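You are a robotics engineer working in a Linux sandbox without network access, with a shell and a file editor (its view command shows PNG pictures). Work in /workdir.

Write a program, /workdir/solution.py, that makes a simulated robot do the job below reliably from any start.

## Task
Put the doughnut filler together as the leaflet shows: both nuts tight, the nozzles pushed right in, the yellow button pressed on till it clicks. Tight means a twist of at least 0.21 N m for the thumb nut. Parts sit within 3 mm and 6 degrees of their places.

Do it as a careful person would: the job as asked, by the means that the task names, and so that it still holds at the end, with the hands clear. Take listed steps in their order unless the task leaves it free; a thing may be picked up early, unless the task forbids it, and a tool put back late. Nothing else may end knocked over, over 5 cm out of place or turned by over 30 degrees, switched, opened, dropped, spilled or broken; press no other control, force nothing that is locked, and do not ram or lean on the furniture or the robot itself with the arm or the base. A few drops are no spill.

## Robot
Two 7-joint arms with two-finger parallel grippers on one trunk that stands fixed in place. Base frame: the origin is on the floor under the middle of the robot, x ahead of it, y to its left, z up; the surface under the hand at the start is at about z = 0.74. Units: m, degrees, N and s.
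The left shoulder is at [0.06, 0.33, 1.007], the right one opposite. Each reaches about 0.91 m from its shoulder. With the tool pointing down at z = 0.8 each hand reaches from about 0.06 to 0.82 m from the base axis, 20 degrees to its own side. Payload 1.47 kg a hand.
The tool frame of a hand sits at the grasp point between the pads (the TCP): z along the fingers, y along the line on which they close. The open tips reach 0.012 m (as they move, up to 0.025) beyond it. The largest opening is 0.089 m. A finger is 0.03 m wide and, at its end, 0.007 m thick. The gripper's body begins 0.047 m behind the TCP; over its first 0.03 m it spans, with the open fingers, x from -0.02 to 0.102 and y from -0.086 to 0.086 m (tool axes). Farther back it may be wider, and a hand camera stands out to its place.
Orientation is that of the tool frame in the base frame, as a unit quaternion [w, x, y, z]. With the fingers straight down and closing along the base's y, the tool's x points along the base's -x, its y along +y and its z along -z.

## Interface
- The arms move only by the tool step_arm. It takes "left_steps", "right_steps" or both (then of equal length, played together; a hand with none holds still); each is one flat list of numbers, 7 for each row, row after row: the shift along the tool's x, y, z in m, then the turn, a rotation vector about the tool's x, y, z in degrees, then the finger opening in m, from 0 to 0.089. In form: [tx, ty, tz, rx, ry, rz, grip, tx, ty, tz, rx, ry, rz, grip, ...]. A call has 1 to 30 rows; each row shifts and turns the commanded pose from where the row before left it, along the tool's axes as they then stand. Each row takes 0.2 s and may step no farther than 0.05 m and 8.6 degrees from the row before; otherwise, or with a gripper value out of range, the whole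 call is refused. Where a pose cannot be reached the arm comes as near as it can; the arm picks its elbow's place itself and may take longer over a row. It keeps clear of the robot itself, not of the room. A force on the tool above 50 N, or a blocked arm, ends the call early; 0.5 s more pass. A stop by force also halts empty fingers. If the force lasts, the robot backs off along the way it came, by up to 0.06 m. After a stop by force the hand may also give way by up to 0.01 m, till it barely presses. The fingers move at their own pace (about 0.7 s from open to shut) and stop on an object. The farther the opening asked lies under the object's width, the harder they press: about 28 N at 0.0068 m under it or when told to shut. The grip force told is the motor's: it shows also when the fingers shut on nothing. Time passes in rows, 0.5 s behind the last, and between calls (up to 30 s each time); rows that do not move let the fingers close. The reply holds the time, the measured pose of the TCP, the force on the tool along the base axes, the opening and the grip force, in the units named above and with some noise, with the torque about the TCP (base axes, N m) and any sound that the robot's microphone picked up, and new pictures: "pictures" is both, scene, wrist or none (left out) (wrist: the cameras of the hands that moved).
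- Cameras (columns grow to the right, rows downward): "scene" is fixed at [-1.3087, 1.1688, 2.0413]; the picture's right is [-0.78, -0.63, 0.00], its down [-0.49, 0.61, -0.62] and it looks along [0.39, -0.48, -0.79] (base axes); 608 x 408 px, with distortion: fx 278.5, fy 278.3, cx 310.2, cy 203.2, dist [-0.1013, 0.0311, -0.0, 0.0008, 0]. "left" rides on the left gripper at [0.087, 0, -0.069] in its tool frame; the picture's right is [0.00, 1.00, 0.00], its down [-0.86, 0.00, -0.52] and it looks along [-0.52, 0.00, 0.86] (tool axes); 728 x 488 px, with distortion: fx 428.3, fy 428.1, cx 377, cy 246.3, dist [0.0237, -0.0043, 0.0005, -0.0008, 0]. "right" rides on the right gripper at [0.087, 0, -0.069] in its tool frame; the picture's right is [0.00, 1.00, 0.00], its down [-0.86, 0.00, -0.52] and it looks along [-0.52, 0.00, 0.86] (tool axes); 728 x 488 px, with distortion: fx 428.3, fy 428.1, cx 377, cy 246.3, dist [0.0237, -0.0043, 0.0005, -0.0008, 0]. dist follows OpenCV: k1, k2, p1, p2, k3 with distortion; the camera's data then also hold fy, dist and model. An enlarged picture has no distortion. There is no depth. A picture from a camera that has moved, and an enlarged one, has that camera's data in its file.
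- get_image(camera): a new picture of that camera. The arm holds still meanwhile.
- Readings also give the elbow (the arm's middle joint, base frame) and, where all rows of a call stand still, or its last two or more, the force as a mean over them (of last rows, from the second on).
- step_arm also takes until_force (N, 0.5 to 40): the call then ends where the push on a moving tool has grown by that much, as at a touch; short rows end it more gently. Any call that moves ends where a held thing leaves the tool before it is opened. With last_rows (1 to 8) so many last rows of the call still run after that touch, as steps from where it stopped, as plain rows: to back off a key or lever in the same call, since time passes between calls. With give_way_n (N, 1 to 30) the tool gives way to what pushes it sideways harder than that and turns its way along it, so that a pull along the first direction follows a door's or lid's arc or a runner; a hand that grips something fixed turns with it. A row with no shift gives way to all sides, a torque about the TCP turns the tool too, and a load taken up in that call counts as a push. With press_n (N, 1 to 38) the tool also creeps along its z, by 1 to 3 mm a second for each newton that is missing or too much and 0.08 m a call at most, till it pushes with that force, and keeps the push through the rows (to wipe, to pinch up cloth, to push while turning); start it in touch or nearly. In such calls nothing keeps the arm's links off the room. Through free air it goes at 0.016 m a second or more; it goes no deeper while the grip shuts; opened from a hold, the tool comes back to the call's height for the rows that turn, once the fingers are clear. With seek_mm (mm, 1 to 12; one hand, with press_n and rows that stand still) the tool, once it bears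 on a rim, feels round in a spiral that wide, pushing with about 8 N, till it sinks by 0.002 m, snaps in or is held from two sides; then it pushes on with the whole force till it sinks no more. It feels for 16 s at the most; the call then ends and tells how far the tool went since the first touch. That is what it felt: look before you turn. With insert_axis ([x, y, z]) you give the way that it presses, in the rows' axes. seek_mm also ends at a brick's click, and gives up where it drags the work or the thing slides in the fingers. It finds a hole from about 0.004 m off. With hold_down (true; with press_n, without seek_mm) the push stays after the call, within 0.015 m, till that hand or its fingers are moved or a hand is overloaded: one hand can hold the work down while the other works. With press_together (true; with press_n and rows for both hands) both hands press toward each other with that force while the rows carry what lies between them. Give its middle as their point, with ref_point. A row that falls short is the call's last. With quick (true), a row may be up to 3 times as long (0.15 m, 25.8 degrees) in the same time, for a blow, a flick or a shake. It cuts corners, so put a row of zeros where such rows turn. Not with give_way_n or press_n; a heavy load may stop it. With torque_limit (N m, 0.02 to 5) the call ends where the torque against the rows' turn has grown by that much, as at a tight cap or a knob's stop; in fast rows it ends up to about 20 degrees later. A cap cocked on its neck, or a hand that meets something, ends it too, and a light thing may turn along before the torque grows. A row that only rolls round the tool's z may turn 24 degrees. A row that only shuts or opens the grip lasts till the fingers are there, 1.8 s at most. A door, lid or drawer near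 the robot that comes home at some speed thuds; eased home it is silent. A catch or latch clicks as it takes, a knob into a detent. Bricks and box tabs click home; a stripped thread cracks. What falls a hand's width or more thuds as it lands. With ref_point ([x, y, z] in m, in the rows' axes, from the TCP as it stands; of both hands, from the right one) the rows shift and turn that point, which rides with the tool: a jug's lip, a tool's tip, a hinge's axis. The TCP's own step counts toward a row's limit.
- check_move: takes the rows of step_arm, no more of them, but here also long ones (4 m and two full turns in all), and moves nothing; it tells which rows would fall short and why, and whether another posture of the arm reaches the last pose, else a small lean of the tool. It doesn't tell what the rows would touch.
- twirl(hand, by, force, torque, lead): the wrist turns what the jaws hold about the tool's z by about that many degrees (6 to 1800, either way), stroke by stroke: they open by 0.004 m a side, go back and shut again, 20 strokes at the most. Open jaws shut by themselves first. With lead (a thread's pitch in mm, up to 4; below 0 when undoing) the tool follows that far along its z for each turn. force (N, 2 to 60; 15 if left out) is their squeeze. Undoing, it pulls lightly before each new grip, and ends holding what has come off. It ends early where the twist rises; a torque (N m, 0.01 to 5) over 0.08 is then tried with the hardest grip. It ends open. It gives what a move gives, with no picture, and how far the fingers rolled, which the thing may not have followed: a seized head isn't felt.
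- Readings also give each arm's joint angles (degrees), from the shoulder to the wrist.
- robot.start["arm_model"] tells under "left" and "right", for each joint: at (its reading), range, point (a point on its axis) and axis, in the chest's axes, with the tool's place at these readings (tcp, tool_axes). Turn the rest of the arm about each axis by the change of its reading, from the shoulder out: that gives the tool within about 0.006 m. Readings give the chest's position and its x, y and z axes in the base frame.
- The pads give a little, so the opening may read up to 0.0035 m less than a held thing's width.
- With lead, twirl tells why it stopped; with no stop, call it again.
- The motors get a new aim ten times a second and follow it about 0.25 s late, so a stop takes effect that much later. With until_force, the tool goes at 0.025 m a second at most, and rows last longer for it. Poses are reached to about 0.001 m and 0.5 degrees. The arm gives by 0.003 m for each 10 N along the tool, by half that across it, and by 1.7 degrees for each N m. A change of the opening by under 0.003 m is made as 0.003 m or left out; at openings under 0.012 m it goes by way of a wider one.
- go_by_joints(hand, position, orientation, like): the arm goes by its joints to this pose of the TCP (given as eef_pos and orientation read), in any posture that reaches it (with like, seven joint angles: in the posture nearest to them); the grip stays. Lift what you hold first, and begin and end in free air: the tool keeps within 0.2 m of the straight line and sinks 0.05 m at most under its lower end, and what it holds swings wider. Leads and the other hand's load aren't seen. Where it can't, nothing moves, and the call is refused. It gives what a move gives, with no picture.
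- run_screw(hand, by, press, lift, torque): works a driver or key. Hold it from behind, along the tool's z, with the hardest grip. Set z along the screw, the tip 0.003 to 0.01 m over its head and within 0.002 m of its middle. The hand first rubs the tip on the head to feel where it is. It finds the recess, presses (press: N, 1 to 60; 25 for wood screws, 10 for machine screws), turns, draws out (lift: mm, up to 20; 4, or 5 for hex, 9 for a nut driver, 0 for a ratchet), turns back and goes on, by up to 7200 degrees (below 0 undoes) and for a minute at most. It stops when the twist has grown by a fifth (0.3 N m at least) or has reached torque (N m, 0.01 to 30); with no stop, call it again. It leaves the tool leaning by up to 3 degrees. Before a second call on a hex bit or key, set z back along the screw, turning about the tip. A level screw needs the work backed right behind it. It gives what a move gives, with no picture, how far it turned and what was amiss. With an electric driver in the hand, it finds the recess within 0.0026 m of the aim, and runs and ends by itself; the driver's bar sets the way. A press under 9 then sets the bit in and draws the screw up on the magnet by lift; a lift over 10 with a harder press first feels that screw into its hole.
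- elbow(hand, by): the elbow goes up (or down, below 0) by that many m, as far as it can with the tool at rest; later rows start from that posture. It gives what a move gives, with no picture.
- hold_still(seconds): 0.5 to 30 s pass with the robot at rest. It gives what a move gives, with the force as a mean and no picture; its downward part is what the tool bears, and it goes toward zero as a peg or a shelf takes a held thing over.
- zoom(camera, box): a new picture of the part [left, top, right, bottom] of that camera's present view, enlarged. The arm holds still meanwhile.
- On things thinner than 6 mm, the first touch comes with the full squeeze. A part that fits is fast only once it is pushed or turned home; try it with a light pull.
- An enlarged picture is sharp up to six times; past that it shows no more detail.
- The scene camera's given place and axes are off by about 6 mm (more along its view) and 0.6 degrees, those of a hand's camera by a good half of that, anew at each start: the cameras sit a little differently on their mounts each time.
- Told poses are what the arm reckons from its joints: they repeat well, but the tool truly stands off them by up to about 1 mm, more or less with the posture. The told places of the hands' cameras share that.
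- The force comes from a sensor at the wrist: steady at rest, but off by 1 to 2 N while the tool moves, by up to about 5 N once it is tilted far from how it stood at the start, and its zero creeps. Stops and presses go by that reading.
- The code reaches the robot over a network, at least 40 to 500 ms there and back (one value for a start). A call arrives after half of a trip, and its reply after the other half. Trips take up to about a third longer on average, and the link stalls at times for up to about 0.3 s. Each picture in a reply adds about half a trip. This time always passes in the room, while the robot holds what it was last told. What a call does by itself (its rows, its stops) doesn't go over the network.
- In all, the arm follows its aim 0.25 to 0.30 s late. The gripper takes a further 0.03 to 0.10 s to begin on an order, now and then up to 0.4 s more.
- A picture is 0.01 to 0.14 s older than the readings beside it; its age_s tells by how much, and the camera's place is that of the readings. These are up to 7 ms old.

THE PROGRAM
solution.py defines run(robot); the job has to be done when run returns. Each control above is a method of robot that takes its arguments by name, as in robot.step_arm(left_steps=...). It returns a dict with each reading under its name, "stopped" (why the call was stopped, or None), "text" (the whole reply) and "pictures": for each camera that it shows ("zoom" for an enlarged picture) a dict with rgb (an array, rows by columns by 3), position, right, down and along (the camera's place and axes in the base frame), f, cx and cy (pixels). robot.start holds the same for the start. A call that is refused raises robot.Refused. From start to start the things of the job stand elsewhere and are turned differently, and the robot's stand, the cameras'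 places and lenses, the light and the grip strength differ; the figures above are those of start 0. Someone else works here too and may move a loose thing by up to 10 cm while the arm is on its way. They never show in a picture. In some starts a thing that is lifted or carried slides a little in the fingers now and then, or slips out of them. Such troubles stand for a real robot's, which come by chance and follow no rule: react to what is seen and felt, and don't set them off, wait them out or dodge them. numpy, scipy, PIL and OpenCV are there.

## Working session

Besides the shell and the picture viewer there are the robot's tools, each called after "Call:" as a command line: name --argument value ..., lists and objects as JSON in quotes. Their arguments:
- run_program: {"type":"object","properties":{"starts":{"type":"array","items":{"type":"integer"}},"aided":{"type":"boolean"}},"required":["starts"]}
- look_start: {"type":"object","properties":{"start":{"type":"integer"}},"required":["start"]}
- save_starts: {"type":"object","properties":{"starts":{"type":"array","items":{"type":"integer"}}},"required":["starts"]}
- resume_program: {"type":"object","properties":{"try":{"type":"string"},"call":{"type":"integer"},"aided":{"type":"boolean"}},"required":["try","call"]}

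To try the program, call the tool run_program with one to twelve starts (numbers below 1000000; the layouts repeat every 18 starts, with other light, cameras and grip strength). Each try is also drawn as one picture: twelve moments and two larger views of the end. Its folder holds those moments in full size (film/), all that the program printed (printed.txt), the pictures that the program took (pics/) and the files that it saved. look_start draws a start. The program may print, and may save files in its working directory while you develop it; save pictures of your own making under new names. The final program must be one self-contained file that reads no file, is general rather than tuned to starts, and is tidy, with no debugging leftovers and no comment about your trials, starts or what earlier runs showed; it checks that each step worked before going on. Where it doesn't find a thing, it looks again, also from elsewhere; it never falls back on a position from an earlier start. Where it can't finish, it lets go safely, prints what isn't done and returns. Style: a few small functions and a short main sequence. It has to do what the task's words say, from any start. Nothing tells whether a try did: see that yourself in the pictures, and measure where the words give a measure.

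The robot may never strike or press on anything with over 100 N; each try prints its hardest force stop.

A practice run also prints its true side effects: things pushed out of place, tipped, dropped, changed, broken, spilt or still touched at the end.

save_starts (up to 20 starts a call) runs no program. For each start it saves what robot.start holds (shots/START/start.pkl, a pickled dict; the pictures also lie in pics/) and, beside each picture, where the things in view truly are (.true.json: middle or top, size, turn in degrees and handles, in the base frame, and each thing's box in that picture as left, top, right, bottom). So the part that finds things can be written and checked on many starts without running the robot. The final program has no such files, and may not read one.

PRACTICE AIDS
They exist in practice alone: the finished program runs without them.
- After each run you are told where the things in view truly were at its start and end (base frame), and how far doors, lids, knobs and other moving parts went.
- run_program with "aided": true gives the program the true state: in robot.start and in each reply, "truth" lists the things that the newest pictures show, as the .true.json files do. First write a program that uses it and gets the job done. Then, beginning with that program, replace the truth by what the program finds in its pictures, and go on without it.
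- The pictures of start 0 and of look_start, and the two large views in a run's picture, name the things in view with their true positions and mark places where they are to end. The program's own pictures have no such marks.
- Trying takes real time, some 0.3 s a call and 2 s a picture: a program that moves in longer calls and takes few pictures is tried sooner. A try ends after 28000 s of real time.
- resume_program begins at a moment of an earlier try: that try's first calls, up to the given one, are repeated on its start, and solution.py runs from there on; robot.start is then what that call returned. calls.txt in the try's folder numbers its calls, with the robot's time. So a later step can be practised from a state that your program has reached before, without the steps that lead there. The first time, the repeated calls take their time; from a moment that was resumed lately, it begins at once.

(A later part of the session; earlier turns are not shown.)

Call:
run_program --starts '[247,248,249,250,251,252,253,254,255,256,257,258]'

```text
start 247: the program ran to its end; ended at 1403 s after 443 calls; force stops 0; side effects: none; picture: runs/042_start247/film.png
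truly, at the start (base frame, m): doughnut filler base middle [0.451, -0.006, 0.804], turned -89.0 degrees; drip pan middle [0.289, -0.245, 0.772], turned -91.0 degrees; pump block middle [0.56, 0.329, 0.783], turned -91.0 degrees; green sleeve middle [0.364, -0.376, 0.778], turned -91.0 degrees; gasket middle [0.372, 0.332, 0.771], turned -91.0 degrees; head plate middle [0.464, 0.331, 0.782], turned -91.0 degrees; custard hopper middle [0.519, -0.37, 0.817], turned -91.0 degrees; hopper lid middle [0.522, -0.23, 0.78], turned -91.0 degrees; plunger middle [0.425, -0.328, 0.792], turned -91.0 degrees; filling nozzle middle [0.641, 0.398, 0.779], turned -1.0 degrees; filling nozzle middle [0.639, 0.27, 0.779], turned -1.0 degrees; thumb nut middle [0.367, -0.206, 0.77], turned -91.0 degrees; thumb nut middle [0.366, -0.281, 0.77], turned -91.0 degrees; plunger button middle [0.425, -0.248, 0.776], turned -91.0 degrees; drying board middle [0.415, -0.298, 0.751], turned -91.0 degrees; drying board middle [0.5, 0.33, 0.761], turned -91.0 degrees
truly, at the end (base frame, m): doughnut filler base middle [0.45, -0.006, 0.804], turned -89.0 degrees; drip pan middle [0.41, -0.006, 0.778], turned -89.0 degrees; pump block middle [0.491, -0.005, 0.821], turned -89.0 degrees; red valve middle [0.491, 0.029, 0.839], turned -15.0 degrees; green sleeve middle [0.492, -0.045, 0.842], turned 63.0 degrees; gasket middle [0.49, -0.005, 0.843], turned -89.0 degrees; head plate middle [0.491, -0.005, 0.857], turned -89.0 degrees; custard hopper middle [0.491, 0.029, 0.924], turned 106.0 degrees; hopper lid middle [0.491, 0.03, 1.007], turned 30.0 degrees; plunger middle [0.492, -0.045, 0.874], turned -74.0 degrees; filling nozzle middle [0.437, -0.037, 0.812], turned -89.0 degrees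; filling nozzle middle [0.436, 0.027, 0.812], turned -89.0 degrees; thumb nut middle [0.489, 0.073, 0.868], turned 177.0 degrees; thumb nut middle [0.492, -0.083, 0.868], turned -24.0 degrees; plunger button middle [0.492, -0.045, 0.925], turned -74.0 degrees; checked napkin middle [0.392, 0.583, 0.758], its own corners [[0.468, 0.646, 0.741], [0.397, 0.59, 0.741], [0.441, 0.477, 0.741], [0.281, 0.631, 0.741]], 29% lying open
pan: the pan does not sit in its place

start 248: the program ran to its end; ended at 1281 s after 425 calls; force stops 0; side effects: none; picture: runs/042_start248/film.png
truly, at the start (base frame, m): doughnut filler base middle [0.545, 0.025, 0.804], turned -29.0 degrees; drip pan middle [0.41, -0.213, 0.772], turned -89.0 degrees; pump block middle [0.624, 0.312, 0.783], turned -93.0 degrees; red valve middle [0.416, -0.343, 0.775], turned -89.0 degrees; green sleeve middle [0.491, -0.341, 0.778], turned -89.0 degrees; gasket middle [0.436, 0.321, 0.771], turned -93.0 degrees; head plate middle [0.528, 0.317, 0.782], turned -93.0 degrees; custard hopper middle [0.657, -0.461, 0.781], turned 177.0 degrees; hopper lid middle [0.642, -0.188, 0.78], turned -89.0 degrees; plunger middle [0.55, -0.29, 0.792], turned -89.0 degrees; filling nozzle middle [0.707, 0.378, 0.779], turned -3.0 degrees; filling nozzle middle [0.701, 0.25, 0.779], turned -3.0 degrees; thumb nut middle [0.487, -0.171, 0.77], turned -89.0 degrees; thumb nut middle [0.489, -0.246, 0.77], turned -89.0 degrees; plunger button middle [0.546, -0.21, 0.776], turned -89.0 degrees; drying board middle [0.539, -0.26, 0.751], turned -89.0 degrees
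truly, at the end (base frame, m): doughnut filler base middle [0.545, 0.025, 0.804], turned -29.0 degrees; drip pan middle [0.526, -0.01, 0.778], turned 151.0 degrees; pump block middle [0.563, 0.06, 0.821], turned -28.0 degrees; red valve middle [0.534, 0.077, 0.839], turned -28.0 degrees; green sleeve middle [0.599, 0.042, 0.842], turned -148.0 degrees; gasket middle [0.564, 0.06, 0.843], turned -28.0 degrees; head plate middle [0.563, 0.061, 0.857], turned -28.0 degrees; hopper lid middle [0.535, 0.077, 1.007], turned -74.0 degrees; plunger middle [0.599, 0.042, 0.874], turned 92.0 degrees; filling nozzle middle [0.566, -0.002, 0.812], turned -28.0 degrees; filling nozzle middle [0.51, 0.028, 0.812], turned -28.0 degrees; thumb nut middle [0.495, 0.098, 0.868], turned -40.0 degrees; thumb nut middle [0.632, 0.023, 0.868], turned 141.0 degrees; plunger button middle [0.599, 0.042, 0.925], turned -163.0 degrees; checked napkin middle [0.492, 0.583, 0.758], its own corners [[0.568, 0.646, 0.741], [0.497, 0.59, 0.741], [0.541, 0.477, 0.741], [0.381, 0.631, 0.741]], 29% lying open
hopper: the hopper is not where it was

start 249: the program ran to its end; ended at 1166 s after 432 calls; force stops 0; side effects: none; picture: runs/042_start249/film.png
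truly, at the start (base frame, m): doughnut filler base middle [0.558, -0.036, 0.804], turned -144.0 degrees; drip pan middle [0.436, -0.27, 0.772], turned -90.0 degrees; pump block middle [0.643, 0.267, 0.783], turned -82.0 degrees; red valve middle [0.438, -0.4, 0.775], turned -90.0 degrees; green sleeve middle [0.513, -0.4, 0.778], turned -90.0 degrees; gasket middle [0.457, 0.24, 0.771], turned -82.0 degrees; head plate middle [0.548, 0.253, 0.782], turned -82.0 degrees; custard hopper middle [0.668, -0.391, 0.817], turned -90.0 degrees; hopper lid middle [0.669, -0.251, 0.78], turned -90.0 degrees; plunger middle [0.573, -0.351, 0.792], turned -90.0 degrees; filling nozzle middle [0.712, 0.348, 0.779], turned 8.0 degrees; filling nozzle middle [0.731, 0.221, 0.779], turned 8.0 degrees; thumb nut middle [0.514, -0.23, 0.77], turned -90.0 degrees; thumb nut middle [0.514, -0.305, 0.77], turned -90.0 degrees; plunger button middle [0.572, -0.271, 0.776], turned -90.0 degrees; drying board middle [0.563, -0.32, 0.751], turned -90.0 degrees
truly, at the end (base frame, m): doughnut filler base middle [0.558, -0.036, 0.804], turned -144.0 degrees; drip pan middle [0.535, -0.003, 0.778], turned -144.0 degrees; pump block middle [0.582, -0.069, 0.821], turned -144.0 degrees; red valve middle [0.609, -0.049, 0.839], turned 171.0 degrees; green sleeve middle [0.55, -0.092, 0.842], turned -125.0 degrees; gasket middle [0.581, -0.069, 0.843], turned -144.0 degrees; head plate middle [0.582, -0.068, 0.857], turned -144.0 degrees; custard hopper middle [0.611, -0.048, 0.924], turned -25.0 degrees; hopper lid middle [0.611, -0.048, 1.007], turned -130.0 degrees; plunger middle [0.55, -0.092, 0.874], turned 96.0 degrees; filling nozzle middle [0.525, -0.043, 0.812], turned -144.0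 degrees; filling nozzle middle [0.576, -0.006, 0.812], turned -144.0 degrees; thumb nut middle [0.645, -0.023, 0.868], turned 128.0 degrees; thumb nut middle [0.518, -0.114, 0.868], turned -159.0 degrees; plunger button middle [0.55, -0.092, 0.925], turned 21.0 degrees; checked napkin middle [0.542, 0.533, 0.758], its own corners [[0.618, 0.596, 0.741], [0.547, 0.54, 0.741], [0.591, 0.427, 0.741], [0.431, 0.581, 0.741]], 29% lying open
gasket: the gasket slipped out of the fingers

start 250: the program ran to its end; ended at 1174 s after 432 calls; force stops 0; side effects: none; picture: runs/042_start250/film.png
truly, at the start (base frame, m): doughnut filler base middle [0.529, 0.379, 0.804], turned 40.0 degrees; drip pan middle [0.354, 0.087, 0.772], turned -85.0 degrees; pump block middle [0.603, 0.66, 0.783], turned -91.0 degrees; green sleeve middle [0.443, -0.036, 0.778], turned -85.0 degrees; gasket middle [0.415, 0.663, 0.771], turned -91.0 degrees; head plate middle [0.507, 0.662, 0.782], turned -91.0 degrees; custard hopper middle [0.596, -0.013, 0.817], turned -85.0 degrees; hopper lid middle [0.584, 0.127, 0.78], turned -85.0 degrees; plunger middle [0.498, 0.019, 0.792], turned -85.0 degrees; filling nozzle middle [0.684, 0.729, 0.779], turned -1.0 degrees; filling nozzle middle [0.682, 0.601, 0.779], turned -1.0 degrees; thumb nut middle [0.428, 0.133, 0.77], turned -85.0 degrees; thumb nut middle [0.435, 0.059, 0.77], turned -85.0 degrees; plunger button middle [0.49, 0.098, 0.776], turned -85.0 degrees; drying board middle [0.486, 0.048, 0.751], turned -85.0 degrees; drying board middle [0.543, 0.661, 0.761], turned -91.0 degrees
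truly, at the end (base frame, m): doughnut filler base middle [0.528, 0.38, 0.804], turned 40.0 degrees; drip pan middle [0.553, 0.35, 0.778], turned 40.0 degrees; pump block middle [0.502, 0.41, 0.821], turned 39.0 degrees; head plate middle [0.503, 0.409, 0.857], turned 40.0 degrees; custard hopper middle [0.476, 0.387, 0.924], turned -36.0 degrees; hopper lid middle [0.477, 0.388, 1.007], turned 37.0 degrees; filling nozzle middle [0.561, 0.389, 0.812], turned 38.0 degrees; plunger button middle [0.533, 0.434, 0.925], turned -81.0 degrees
nozzle 2: the nozzle 2 slipped out of the fingers

start 251: the program ran to its end; ended at 1381 s after 429 calls; force stops 0; side effects: none; picture: runs/042_start251/film.png
truly, at the start (base frame, m): doughnut filler base middle [0.53, 0.169, 0.804], turned -3.0 degrees; drip pan middle [0.404, -0.132, 0.772], turned -89.0 degrees; pump block middle [0.606, 0.42, 0.783], turned -89.0 degrees; red valve middle [0.408, -0.262, 0.775], turned -89.0 degrees; green sleeve middle [0.483, -0.261, 0.778], turned -89.0 degrees; gasket middle [0.418, 0.418, 0.771], turned -89.0 degrees; head plate middle [0.51, 0.419, 0.782], turned -89.0 degrees; custard hopper middle [0.638, -0.249, 0.817], turned -89.0 degrees; hopper lid middle [0.637, -0.109, 0.78], turned -89.0 degrees; plunger middle [0.543, -0.211, 0.792], turned -89.0 degrees; filling nozzle middle [0.685, 0.49, 0.779], turned 1.0 degrees; filling nozzle middle [0.686, 0.362, 0.779], turned 1.0 degrees; thumb nut middle [0.481, -0.091, 0.77], turned -89.0 degrees; thumb nut middle [0.482, -0.166, 0.77], turned -89.0 degrees; plunger button middle [0.54, -0.131, 0.776], turned -89.0 degrees; drying board middle [0.546, 0.419, 0.761], turned -89.0 degrees
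truly, at the end (base frame, m): doughnut filler base middle [0.53, 0.17, 0.804], turned -3.0 degrees; drip pan middle [0.528, 0.13, 0.778], turned 177.0 degrees; pump block middle [0.531, 0.21, 0.821], turned -2.0 degrees; head plate middle [0.531, 0.21, 0.857], turned -3.0 degrees; custard hopper middle [0.498, 0.212, 0.924], turned -48.0 degrees; hopper lid middle [0.497, 0.211, 1.007], turned -77.0 degrees; filling nozzle middle [0.561, 0.154, 0.812], turned -2.0 degrees; filling nozzle middle [0.497, 0.156, 0.812], turned -2.0 degrees; thumb nut middle [0.454, 0.213, 0.868], turned -17.0 degrees; thumb nut middle [0.61, 0.206, 0.868], turned -30.0 degrees; plunger button middle [0.572, 0.208, 0.925], turned 147.0 degrees; drying board middle [0.546, 0.419, 0.761], turned -89.0 degrees
pan: the pan slipped out of the fingers
block: the block is not where it was

start 252: the program ran to its end; ended at 1223 s after 440 calls; force stops 0; side effects: none; picture: runs/042_start252/film.png
truly, at the start (base frame, m): doughnut filler base middle [0.385, -0.032, 0.804], turned -142.0 degrees; drip pan middle [0.275, -0.278, 0.772], turned -94.0 degrees; pump block middle [0.5, 0.26, 0.783], turned -92.0 degrees; green sleeve middle [0.343, -0.414, 0.778], turned -94.0 degrees; gasket middle [0.312, 0.265, 0.771], turned -92.0 degrees; head plate middle [0.404, 0.263, 0.782], turned -92.0 degrees; custard hopper middle [0.499, -0.414, 0.817], turned -94.0 degrees; hopper lid middle [0.509, -0.275, 0.78], turned -94.0 degrees; plunger middle [0.407, -0.368, 0.792], turned -94.0 degrees; filling nozzle middle [0.582, 0.327, 0.779], turned -2.0 degrees; filling nozzle middle [0.579, 0.199, 0.779], turned -2.0 degrees; thumb nut middle [0.355, -0.244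, 0.77], turned -94.0 degrees; thumb nut middle [0.35, -0.319, 0.77], turned -94.0 degrees; plunger button middle [0.41, -0.288, 0.776], turned -94.0 degrees; drying board middle [0.399, -0.337, 0.751], turned -94.0 degrees; drying board middle [0.44, 0.262, 0.761], turned -92.0 degrees
truly, at the end (base frame, m): doughnut filler base middle [0.385, -0.033, 0.804], turned -142.0 degrees; drip pan middle [0.361, -0.002, 0.778], turned -142.0 degrees; pump block middle [0.41, -0.064, 0.821], turned -142.0 degrees; red valve middle [0.437, -0.043, 0.839], turned 158.0 degrees; green sleeve middle [0.378, -0.089, 0.842], turned -170.0 degrees; gasket middle [0.41, -0.064, 0.843], turned -142.0 degrees; head plate middle [0.41, -0.064, 0.857], turned -142.0 degrees; custard hopper middle [0.438, -0.044, 0.924], turned 143.0 degrees; hopper lid middle [0.438, -0.044, 1.007], turned 158.0 degrees; filling nozzle middle [0.351, -0.041, 0.812], turned -142.0 degrees; filling nozzle middle [0.401, -0.002, 0.812], turned -141.0 degrees; thumb nut middle [0.348, -0.112, 0.868], turned -77.0 degrees; plunger button middle [0.378, -0.089, 0.925], turned 175.0 degrees; checked napkin middle [0.342, 0.533, 0.758], its own corners [[0.418, 0.596, 0.741], [0.347, 0.54, 0.741], [0.391, 0.427, 0.741], [0.231, 0.581, 0.741]], 29% lying open
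sleeve: the sleeve slipped out of the fingers
gasket: the gasket slipped out of the fingers

start 253: the program ran to its end; ended at 1079 s after 395 calls; force stops 0; side effects: none; picture: runs/042_start253/film.png
truly, at the start (base frame, m): doughnut filler base middle [0.376, -0.289, 0.804], turned 179.0 degrees; drip pan middle [0.328, -0.502, 0.772], turned -102.0 degrees; pump block middle [0.497, -0.01, 0.783], turned -85.0 degrees; red valve middle [0.303, -0.63, 0.775], turned -102.0 degrees; green sleeve middle [0.377, -0.645, 0.778], turned -102.0 degrees; gasket middle [0.31, -0.026, 0.771], turned -85.0 degrees; head plate middle [0.401, -0.018, 0.782], turned -85.0 degrees; custard hopper middle [0.53, -0.668, 0.817], turned -102.0 degrees; hopper lid middle [0.56, -0.531, 0.78], turned -102.0 degrees; plunger middle [0.446, -0.609, 0.792], turned -102.0 degrees; filling nozzle middle [0.571, 0.066, 0.779], turned 5.0 degrees; filling nozzle middle [0.582, -0.062, 0.779], turned 5.0 degrees; thumb nut middle [0.412, -0.479, 0.77], turned -102.0 degrees; thumb nut middle [0.397, -0.552, 0.77], turned -102.0 degrees; plunger button middle [0.461, -0.53, 0.776], turned -102.0 degrees; drying board middle [0.442, -0.578, 0.751], turned -102.0 degrees
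truly, at the end (base frame, m): doughnut filler base middle [0.376, -0.29, 0.804], turned 179.0 degrees; drip pan middle [0.376, -0.25, 0.778], turned 179.0 degrees; pump block middle [0.375, -0.33, 0.821], turned 180.0 degrees; red valve middle [0.41, -0.331, 0.839], turned 0.0 degrees; green sleeve middle [0.336, -0.329, 0.842], turned -1.0 degrees; gasket middle [0.375, -0.329, 0.843], turned 179.0 degrees; head plate middle [0.376, -0.33, 0.857], turned 180.0 degrees; custard hopper middle [0.41, -0.331, 0.924], turned -75.0 degrees; hopper lid middle [0.41, -0.331, 1.007], turned 0.0 degrees; filling nozzle middle [0.343, -0.276, 0.812], turned -180.0 degrees; filling nozzle middle [0.408, -0.277, 0.812], turned -180.0 degrees; thumb nut middle [0.453, -0.33, 0.868], turned -15.0 degrees; thumb nut middle [0.297, -0.329, 0.868], turned 170.0 degrees; plunger button middle [0.336, -0.329, 0.925], turned 135.0 degrees; checked napkin middle [0.392, 0.283, 0.758], its own corners [[0.469, 0.346, 0.741], [0.398, 0.29, 0.741], [0.441, 0.177, 0.741], [0.282, 0.331, 0.741]], 29% lying open; drying board middle [0.442, -0.578, 0.751], turned -102.0 degrees
truly, parts that move: cream mailer front wall turns from 90 (shut) to 0 (open) degrees: 0 at the start, 0 to 0 on the way, 0 at the end; cream mailer left front ear turns from 90 (shut) to 0 (open) degrees: -0 at the start, -0 to -0 on the way, -0 at the end

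start 254: the program ran to its end; ended at 1338 s after 420 calls; force stops 0; side effects: none; picture: runs/042_start254/film.png
truly, at the start (base frame, m): doughnut filler base middle [0.41, -0.022, 0.804], turned -108.0 degrees; drip pan middle [0.265, -0.262, 0.772], turned -92.0 degrees; pump block middle [0.472, 0.281, 0.783], turned -89.0 degrees; green sleeve middle [0.339, -0.394, 0.778], turned -92.0 degrees; gasket middle [0.284, 0.276, 0.771], turned -89.0 degrees; head plate middle [0.376, 0.278, 0.782], turned -89.0 degrees; custard hopper middle [0.495, -0.389, 0.817], turned -92.0 degrees; hopper lid middle [0.499, -0.249, 0.78], turned -92.0 degrees; plunger middle [0.401, -0.346, 0.792], turned -92.0 degrees; filling nozzle middle [0.55, 0.352, 0.779], turned 1.0 degrees; filling nozzle middle [0.553, 0.224, 0.779], turned 1.0 degrees; thumb nut middle [0.344, -0.224, 0.77], turned -92.0 degrees; thumb nut middle [0.342, -0.299, 0.77], turned -92.0 degrees; plunger button middle [0.401, -0.266, 0.776], turned -92.0 degrees; drying board middle [0.392, -0.316, 0.751], turned -92.0 degrees; drying board middle [0.412, 0.279, 0.761], turned -89.0 degrees
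truly, at the end (base frame, m): doughnut filler base middle [0.41, -0.022, 0.804], turned -108.0 degrees; drip pan middle [0.372, -0.01, 0.778], turned 72.0 degrees; pump block middle [0.448, -0.034, 0.821], turned -108.0 degrees; red valve middle [0.459, -0.002, 0.839], turned -52.0 degrees; green sleeve middle [0.435, -0.073, 0.842], turned 10.0 degrees; gasket middle [0.447, -0.035, 0.843], turned -108.0 degrees; head plate middle [0.447, -0.035, 0.857], turned -108.0 degrees; custard hopper middle [0.457, -0.002, 0.924], turned 70.0 degrees; hopper lid middle [0.457, -0.001, 1.007], turned 72.0 degrees; plunger middle [0.435, -0.073, 0.874], turned -77.0 degrees; filling nozzle middle [0.387, -0.047, 0.812], turned -109.0 degrees; filling nozzle middle [0.407, 0.013, 0.812], turned -108.0 degrees; thumb nut middle [0.472, 0.039, 0.868], turned -125.0 degrees; thumb nut middle [0.423, -0.109, 0.868], turned 129.0 degrees; plunger button middle [0.435, -0.073, 0.925], turned -78.0 degrees; checked napkin middle [0.342, 0.533, 0.758], its own corners [[0.418, 0.596, 0.741], [0.347, 0.54, 0.741], [0.391, 0.427, 0.741], [0.231, 0.581, 0.741]], 29% lying open

start 255: the program ran to its end; ended at 1491 s after 484 calls; force stops 0; side effects: none; picture: runs/042_start255/film.png
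truly, at the start (base frame, m): doughnut filler base middle [0.597, -0.125, 0.804], turned -179.0 degrees; drip pan middle [0.453, -0.362, 0.772], turned -88.0 degrees; pump block middle [0.653, 0.125, 0.783], turned -84.0 degrees; red valve middle [0.46, -0.492, 0.775], turned -88.0 degrees; green sleeve middle [0.535, -0.489, 0.778], turned -88.0 degrees; gasket middle [0.466, 0.104, 0.771], turned -84.0 degrees; head plate middle [0.558, 0.114, 0.782], turned -84.0 degrees; custard hopper middle [0.689, -0.474, 0.817], turned -88.0 degrees; hopper lid middle [0.685, -0.334, 0.78], turned -88.0 degrees; plunger middle [0.593, -0.437, 0.792], turned -88.0 degrees; filling nozzle middle [0.725, 0.202, 0.779], turned 6.0 degrees; filling nozzle middle [0.739, 0.075, 0.779], turned 6.0 degrees; thumb nut middle [0.529, -0.319, 0.77], turned -88.0 degrees; thumb nut middle [0.532, -0.394, 0.77], turned -88.0 degrees; plunger button middle [0.588, -0.357, 0.776], turned -88.0 degrees; drying board middle [0.582, -0.408, 0.751], turned -88.0 degrees
truly, at the end (base frame, m): doughnut filler base middle [0.597, -0.125, 0.804], turned -179.0 degrees; drip pan middle [0.596, -0.085, 0.778], turned 2.0 degrees; pump block middle [0.598, -0.164, 0.821], turned -179.0 degrees; red valve middle [0.632, -0.163, 0.839], turned -104.0 degrees; green sleeve middle [0.559, -0.165, 0.842], turned -105.0 degrees; gasket middle [0.598, -0.165, 0.843], turned -179.0 degrees; head plate middle [0.598, -0.164, 0.857], turned -179.0 degrees; custard hopper middle [0.633, -0.163, 0.924], turned 46.0 degrees; hopper lid middle [0.632, -0.163, 1.007], turned 46.0 degrees; plunger middle [0.559, -0.165, 0.874], turned 61.0 degrees; filling nozzle middle [0.565, -0.111, 0.812], turned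 -178.0 degrees; filling nozzle middle [0.63, -0.109, 0.813], turned -178.0 degrees; thumb nut middle [0.676, -0.163, 0.868], turned -144.0 degrees; thumb nut middle [0.52, -0.167, 0.868], turned -119.0 degrees; plunger button middle [0.559, -0.165, 0.925], turned 62.0 degrees; drying board middle [0.582, -0.408, 0.751], turned -88.0 degrees
truly, parts that move: cream mailer left front ear turns from 90 (shut) to 0 (open) degrees: -0 at the start, -0 to -0 on the way, -0 at the end; cream mailer front wall turns from 90 (shut) to 0 (open) degrees: 0 at the start, 0 to 0 on the way, 0 at the end; cream mailer left inner wall turns from 90 (shut) to 0 (open) degrees: 0 at the start, 0 to 0 on the way, 0 at the end
pan: the pan does not go on
nozzle 2: the nozzle 2 slipped out of the fingers

start 256: the program ran to its end; ended at 1133 s after 418 calls; force stops 0; side effects: none; picture: runs/042_start256/film.png
truly, at the start (base frame, m): doughnut filler base middle [0.606, 0.436, 0.804], turned 15.0 degrees; drip pan middle [0.515, 0.199, 0.772], turned -99.0 degrees; pump block middle [0.718, 0.713, 0.783], turned -94.0 degrees; red valve middle [0.498, 0.07, 0.775], turned -99.0 degrees; green sleeve middle [0.572, 0.059, 0.778], turned -99.0 degrees; gasket middle [0.531, 0.727, 0.771], turned -94.0 degrees; head plate middle [0.623, 0.72, 0.782], turned -94.0 degrees; custard hopper middle [0.727, 0.045, 0.817], turned -99.0 degrees; hopper lid middle [0.748, 0.183, 0.78], turned -99.0 degrees; plunger middle [0.639, 0.099, 0.792], turned -99.0 degrees; filling nozzle middle [0.803, 0.777, 0.779], turned -4.0 degrees; filling nozzle middle [0.794, 0.649, 0.779], turned -4.0 degrees; thumb nut middle [0.598, 0.227, 0.77], turned -99.0 degrees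; thumb nut middle [0.587, 0.153, 0.77], turned -99.0 degrees; plunger button middle [0.649, 0.178, 0.776], turned -99.0 degrees; drying board middle [0.634, 0.13, 0.751], turned -99.0 degrees
truly, at the end (base frame, m): doughnut filler base middle [0.605, 0.436, 0.804], turned 15.0 degrees; drip pan middle [0.615, 0.398, 0.778], turned 15.0 degrees; pump block middle [0.596, 0.476, 0.821], turned 14.0 degrees; head plate middle [0.595, 0.475, 0.857], turned 15.0 degrees; custard hopper middle [0.562, 0.466, 0.924], turned 120.0 degrees; hopper lid middle [0.562, 0.465, 1.007], turned 150.0 degrees; filling nozzle middle [0.641, 0.431, 0.813], turned 160.0 degrees; filling nozzle middle [0.578, 0.415, 0.812], turned 16.0 degrees; thumb nut middle [0.52, 0.455, 0.868], turned 98.0 degrees; thumb nut middle [0.671, 0.495, 0.868], turned 5.0 degrees; plunger button middle [0.634, 0.485, 0.925], turned 30.0 degrees; drying board middle [0.658, 0.717, 0.761], turned -94.0 degrees
truly, parts that move: cream mailer left front ear turns from 90 (shut) to 0 (open) degrees: -0 at the start, -0 to -0 on the way, -0 at the end; cream mailer front wall turns from 90 (shut) to 0 (open) degrees: 0 at the start, 0 to 0 on the way, 0 at the end

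start 257: the program ran to its end; ended at 1384 s after 463 calls; force stops 0; side effects: none; picture: runs/042_start257/film.png
truly, at the start (base frame, m): doughnut filler base middle [0.695, 0.076, 0.804], turned -104.0 degrees; drip pan middle [0.553, -0.184, 0.772], turned -91.0 degrees; pump block middle [0.748, 0.362, 0.783], turned -93.0 degrees; red valve middle [0.554, -0.314, 0.775], turned -91.0 degrees; green sleeve middle [0.629, -0.315, 0.778], turned -91.0 degrees; gasket middle [0.561, 0.372, 0.771], turned -93.0 degrees; head plate middle [0.653, 0.367, 0.782], turned -93.0 degrees; custard hopper middle [0.784, -0.307, 0.817], turned -91.0 degrees; hopper lid middle [0.786, -0.167, 0.78], turned -91.0 degrees; plunger middle [0.69, -0.266, 0.792], turned -91.0 degrees; filling nozzle middle [0.832, 0.428, 0.779], turned -3.0 degrees; filling nozzle middle [0.825, 0.3, 0.779], turned -3.0 degrees; thumb nut middle [0.631, -0.145, 0.77], turned -91.0 degrees; thumb nut middle [0.63, -0.22, 0.77], turned -91.0 degrees; plunger button middle [0.689, -0.186, 0.776], turned -91.0 degrees; drying board middle [0.68, -0.236, 0.751], turned -91.0 degrees
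truly, at the end (base frame, m): doughnut filler base middle [0.633, 0.087, 0.804], turned -104.0 degrees; drip pan middle [0.594, 0.097, 0.778], turned -104.0 degrees; pump block middle [0.672, 0.078, 0.821], turned -104.0 degrees; red valve middle [0.68, 0.111, 0.839], turned -60.0 degrees; green sleeve middle [0.663, 0.039, 0.842], turned -59.0 degrees; gasket middle [0.672, 0.077, 0.843], turned -104.0 degrees; head plate middle [0.672, 0.077, 0.857], turned -104.0 degrees; custard hopper middle [0.681, 0.109, 0.924], turned -58.0 degrees; hopper lid middle [0.681, 0.11, 1.007], turned -75.0 degrees; filling nozzle middle [0.612, 0.059, 0.812], turned -101.0 degrees; filling nozzle middle [0.627, 0.121, 0.812], turned -102.0 degrees; thumb nut middle [0.653, 0.002, 0.868], turned -142.0 degrees; plunger button middle [0.663, 0.039, 0.925], turned -73.0 degrees
truly, parts that move: cream mailer front wall turns from 90 (shut) to 0 (open) degrees: 0 at the start, 0 to 0 on the way, 0 at the end

start 258: the program ran to its end; ended at 1229 s after 415 calls; force stops 0; side effects: none; picture: runs/042_start258/film.png
truly, at the start (base frame, m): doughnut filler base middle [0.39, -0.078, 0.804], turned -175.0 degrees; drip pan middle [0.321, -0.331, 0.772], turned -96.0 degrees; pump block middle [0.538, 0.215, 0.783], turned -79.0 degrees; red valve middle [0.31, -0.461, 0.775], turned -96.0 degrees; green sleeve middle [0.385, -0.469, 0.778], turned -96.0 degrees; gasket middle [0.353, 0.178, 0.771], turned -79.0 degrees; head plate middle [0.444, 0.196, 0.782], turned -79.0 degrees; custard hopper middle [0.54, -0.475, 0.817], turned -96.0 degrees; hopper lid middle [0.555, -0.336, 0.78], turned -96.0 degrees; plunger middle [0.45, -0.425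, 0.792], turned -96.0 degrees; filling nozzle middle [0.602, 0.299, 0.779], turned 11.0 degrees; filling nozzle middle [0.628, 0.174, 0.779], turned 11.0 degrees; thumb nut middle [0.402, -0.3, 0.77], turned -96.0 degrees; thumb nut middle [0.395, -0.374, 0.77], turned -96.0 degrees; plunger button middle [0.456, -0.345, 0.776], turned -96.0 degrees; drying board middle [0.443, -0.394, 0.751], turned -96.0 degrees
truly, at the end (base frame, m): doughnut filler base middle [0.39, -0.078, 0.804], turned -175.0 degrees; drip pan middle [0.386, -0.039, 0.778], turned -175.0 degrees; pump block middle [0.393, -0.118, 0.821], turned -175.0 degrees; red valve middle [0.427, -0.115, 0.839], turned 124.0 degrees; green sleeve middle [0.353, -0.122, 0.842], turned 37.0 degrees; gasket middle [0.394, -0.117, 0.843], turned -175.0 degrees; head plate middle [0.393, -0.118, 0.857], turned -175.0 degrees; custard hopper middle [0.427, -0.115, 0.924], turned 140.0 degrees; hopper lid middle [0.427, -0.115, 1.007], turned 68.0 degrees; plunger middle [0.354, -0.122, 0.874], turned -70.0 degrees; filling nozzle middle [0.357, -0.067, 0.812], turned -175.0 degrees; filling nozzle middle [0.42, -0.062, 0.812], turned -175.0 degrees; thumb nut middle [0.471, -0.112, 0.868], turned 139.0 degrees; thumb nut middle [0.315, -0.124, 0.868], turned 11.0 degrees; plunger button middle [0.354, -0.122, 0.925], turned 170.0 degrees; checked napkin middle [0.392, 0.483, 0.758], its own corners [[0.469, 0.546, 0.741], [0.398, 0.49, 0.741], [0.441, 0.377, 0.741], [0.282, 0.531, 0.741]], 29% lying open
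truly, parts that move: cream mailer front wall turns from 90 (shut) to 0 (open) degrees: 0 at the start, 0 to 0 on the way, 0 at the end
block: the block is not where it was
```

```bash
cd /workdir && for s in 247 250 258; do cmp solution.py runs/042_start$s/solution.py && echo same $s; done; wc -l solution.py; ls runs/042_start250 runs/042_start250/film; python3 -m py_compile solution.py && echo ok; grep -n -i -E "open\(|imwrite|\.save\(|truth|DEV|debug" solution.py | head
```

```text
same 247
same 250
same 258
1853 solution.py
runs/042_start250:
calls.txt
film
film.png
pics
printed.txt
solution.py

runs/042_start250/film:
00_0s.png
01_37s.png
02_68s.png
03_145s.png
04_181s.png
05_270s.png
06_339s.png
07_484s.png
08_612s.png
09_863s.png
10_1013s.png
11_1174s.png
ok
```

```bash
cd /workdir && for s in 247 248 249 250 251 252 253 254 255 256 257 258; do echo "== $s"; cat runs/042_start$s/printed.txt | cut -c1-200 | head -40; done
```

```text
== 247
pan: the pan does not sit in its place
== 248
hopper: the hopper is not where it was
== 249
gasket: the gasket slipped out of the fingers
== 250
nozzle 2: the nozzle 2 slipped out of the fingers
== 251
pan: the pan slipped out of the fingers
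block: the block is not where it was
== 252
sleeve: the sleeve slipped out of the fingers
gasket: the gasket slipped out of the fingers
== 253
== 254
== 255
pan: the pan does not go on
nozzle 2: the nozzle 2 slipped out of the fingers
== 256
== 257
== 258
block: the block is not where it was
```

View /workdir/runs/042_start250/film.png

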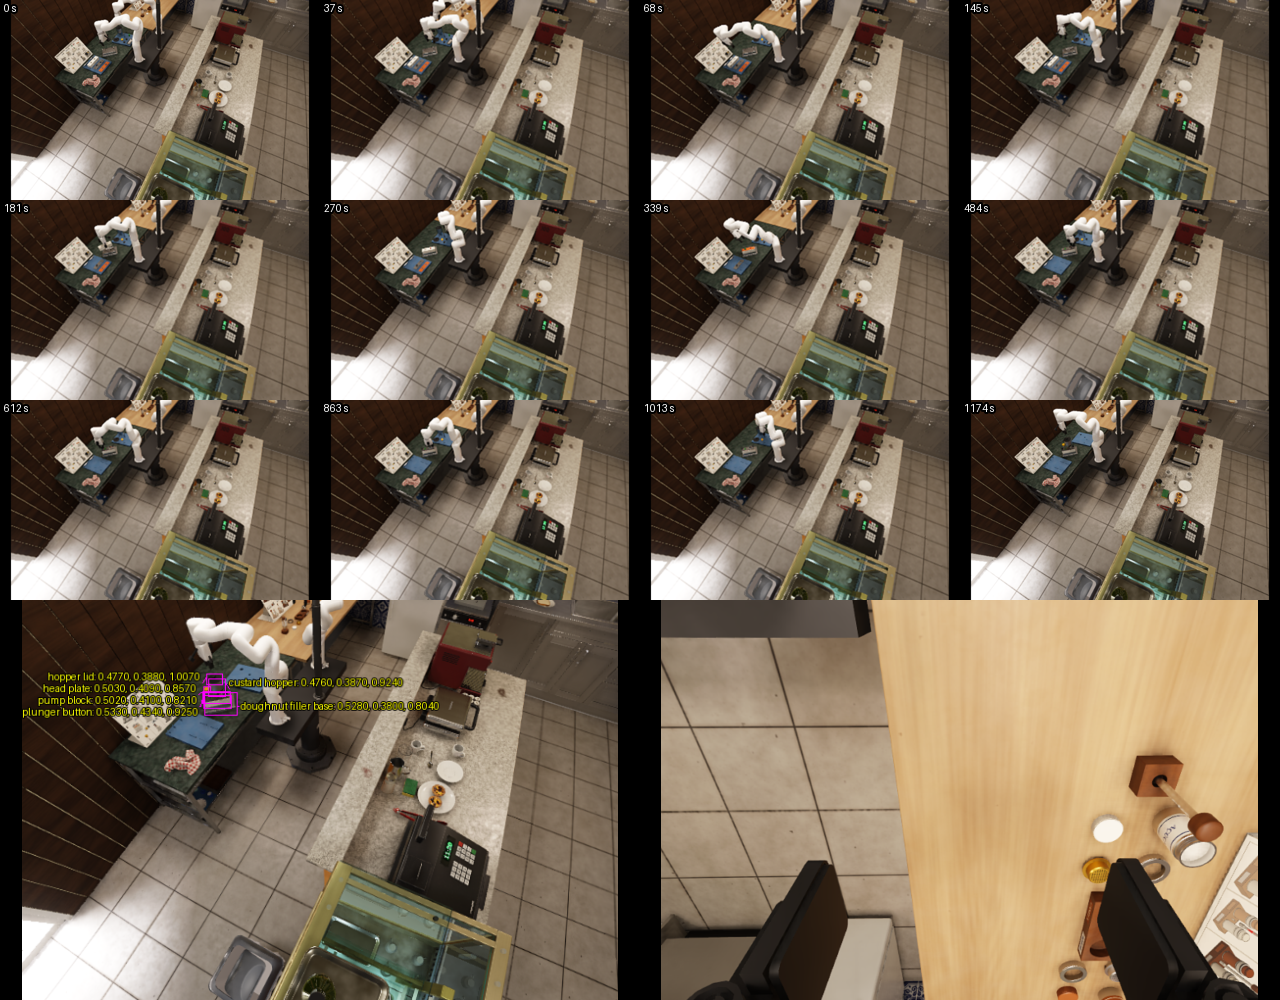

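View /workdir/runs/042_start257/film.png

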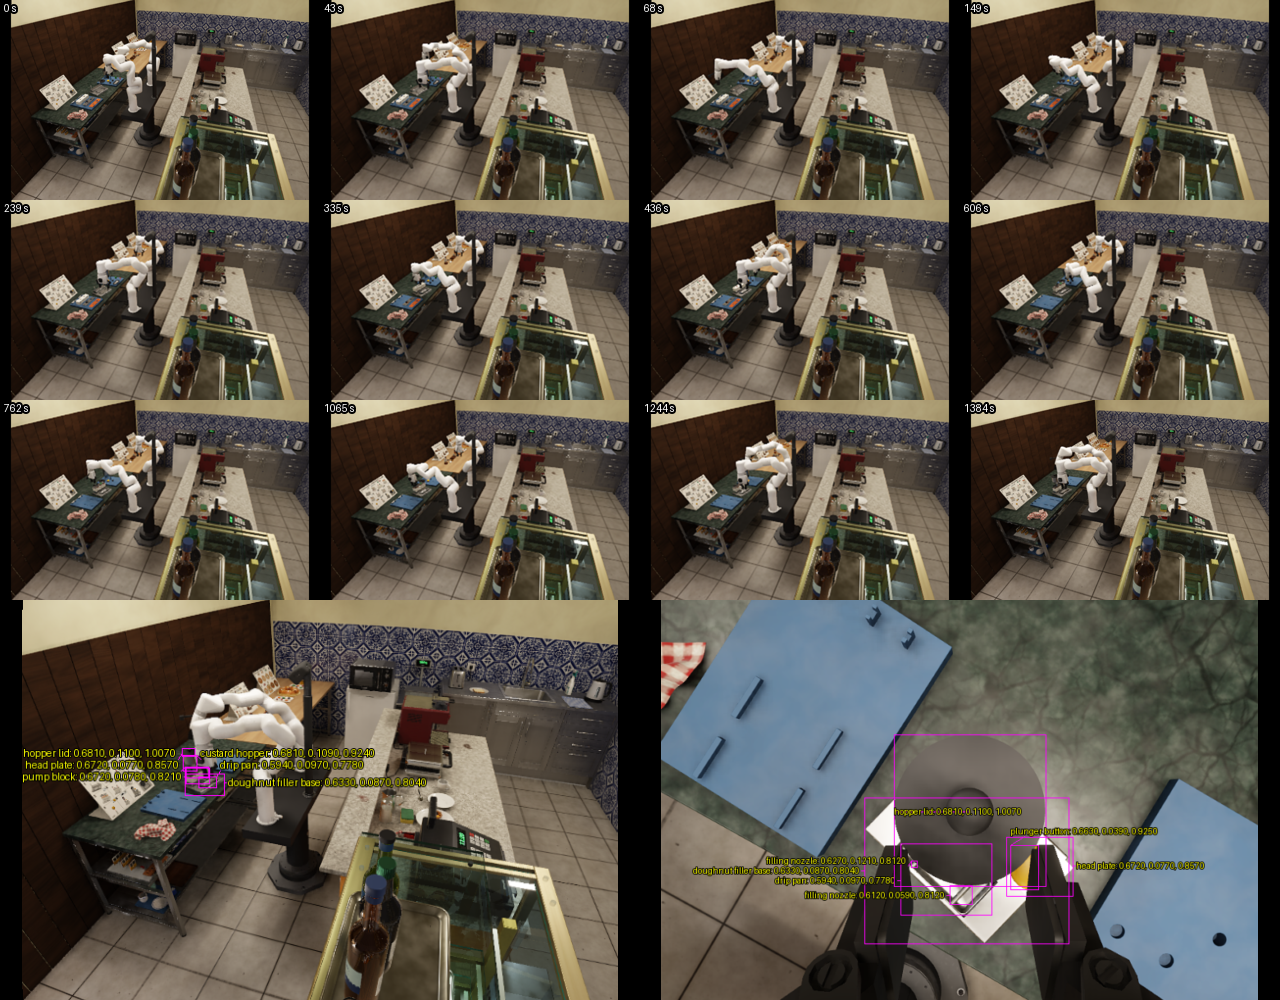

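View /workdir/runs/042_start252/film.png

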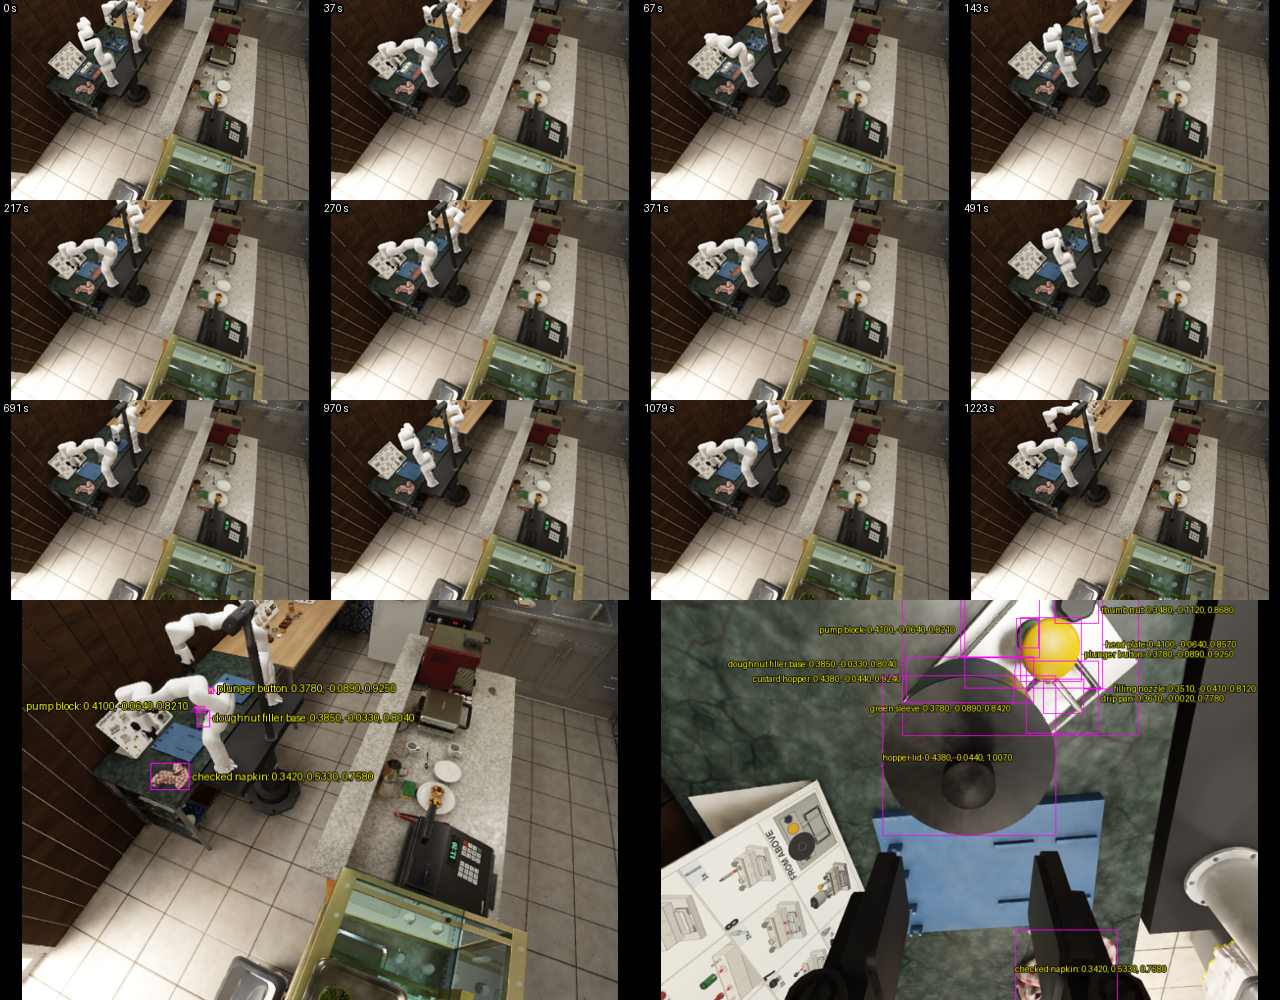

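```bash
cd /workdir && grep -n twirl runs/042_start250/calls.txt | tail -4 | cut -c1-400; echo; for s in 247 248 249 250 251 252 253 254 255 256 257 258; do echo "$s twirls=$(grep -c twirl runs/042_start$s/calls.txt) click=$(grep -ci click runs/042_start$s/calls.txt) thud=$(grep -ci thud runs/042_start$s/calls.txt) crack=$(grep -ci crack runs/042_start$s/calls.txt)"; done; echo; grep -n -i -E "click|TIGHT|twirl" solution.py
```

```text
254:254 769.0 s twirl
256:256 783.4 s twirl
258:258 797.4 s twirl
260:260 818.8 s twirl

247 twirls=27 click=0 thud=0 crack=0
248 twirls=28 click=0 thud=0 crack=0
249 twirls=28 click=0 thud=0 crack=0
250 twirls=24 click=0 thud=0 crack=0
251 twirls=26 click=0 thud=0 crack=0
252 twirls=26 click=0 thud=0 crack=0
253 twirls=27 click=0 thud=0 crack=0
254 twirls=27 click=0 thud=0 crack=0
255 twirls=27 click=0 thud=0 crack=0
256 twirls=25 click=0 thud=0 crack=0
257 twirls=26 click=0 thud=0 crack=0
258 twirls=27 click=0 thud=0 crack=0

349:# Neither nut is tightened till both are on, so that the plate stays level.
359:    Step("nut 2", "base", pose(STUD_X, PLINTH_Y, PLINTH_TOP + 53), 14, 7.3, "tighten"),
360:    Step("nut 1", "base", pose(-STUD_X, PLINTH_Y, PLINTH_TOP + 53), 14, 7.3, "tighten"),
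364:    Step("button", "plunger", pose(z=85), 12, 2.5, "click"),
1354:PITCH, TIGHT, STROKE = 1.25, 0.3, 180           # the nuts' thread in mm, their twist in N m, a turn of the wrist
1634:    """How far the wrist is rolled from its middle, in the sense that tightens."""
1646:    """Turns a nut that sits on its stud down to its place, or on till it is tight.
1656:    while not stopped and rolled < (3600 if step.fastening == "tighten" else 360 * left / PITCH):
1658:        stopped = arm.call("twirl", hand=arm.hand, by=stroke, force=20, torque=TIGHT, lead=PITCH)
1661:    if step.fastening == "tighten" and "torque" not in (stopped or ""):
1662:        raise Setback(f"the {nut.name} did not get tight ({stopped})")
1676:def click_on(bench, step, arm):
1677:    """Presses on the entered button with shut fingers till it clicks."""
1691:        print("The button was pressed as hard as the hand can, but no click was heard.")
1697:FASTENINGS = {"run down": screw_down, "tighten": screw_down, "push": push_in, "click": click_on}
```

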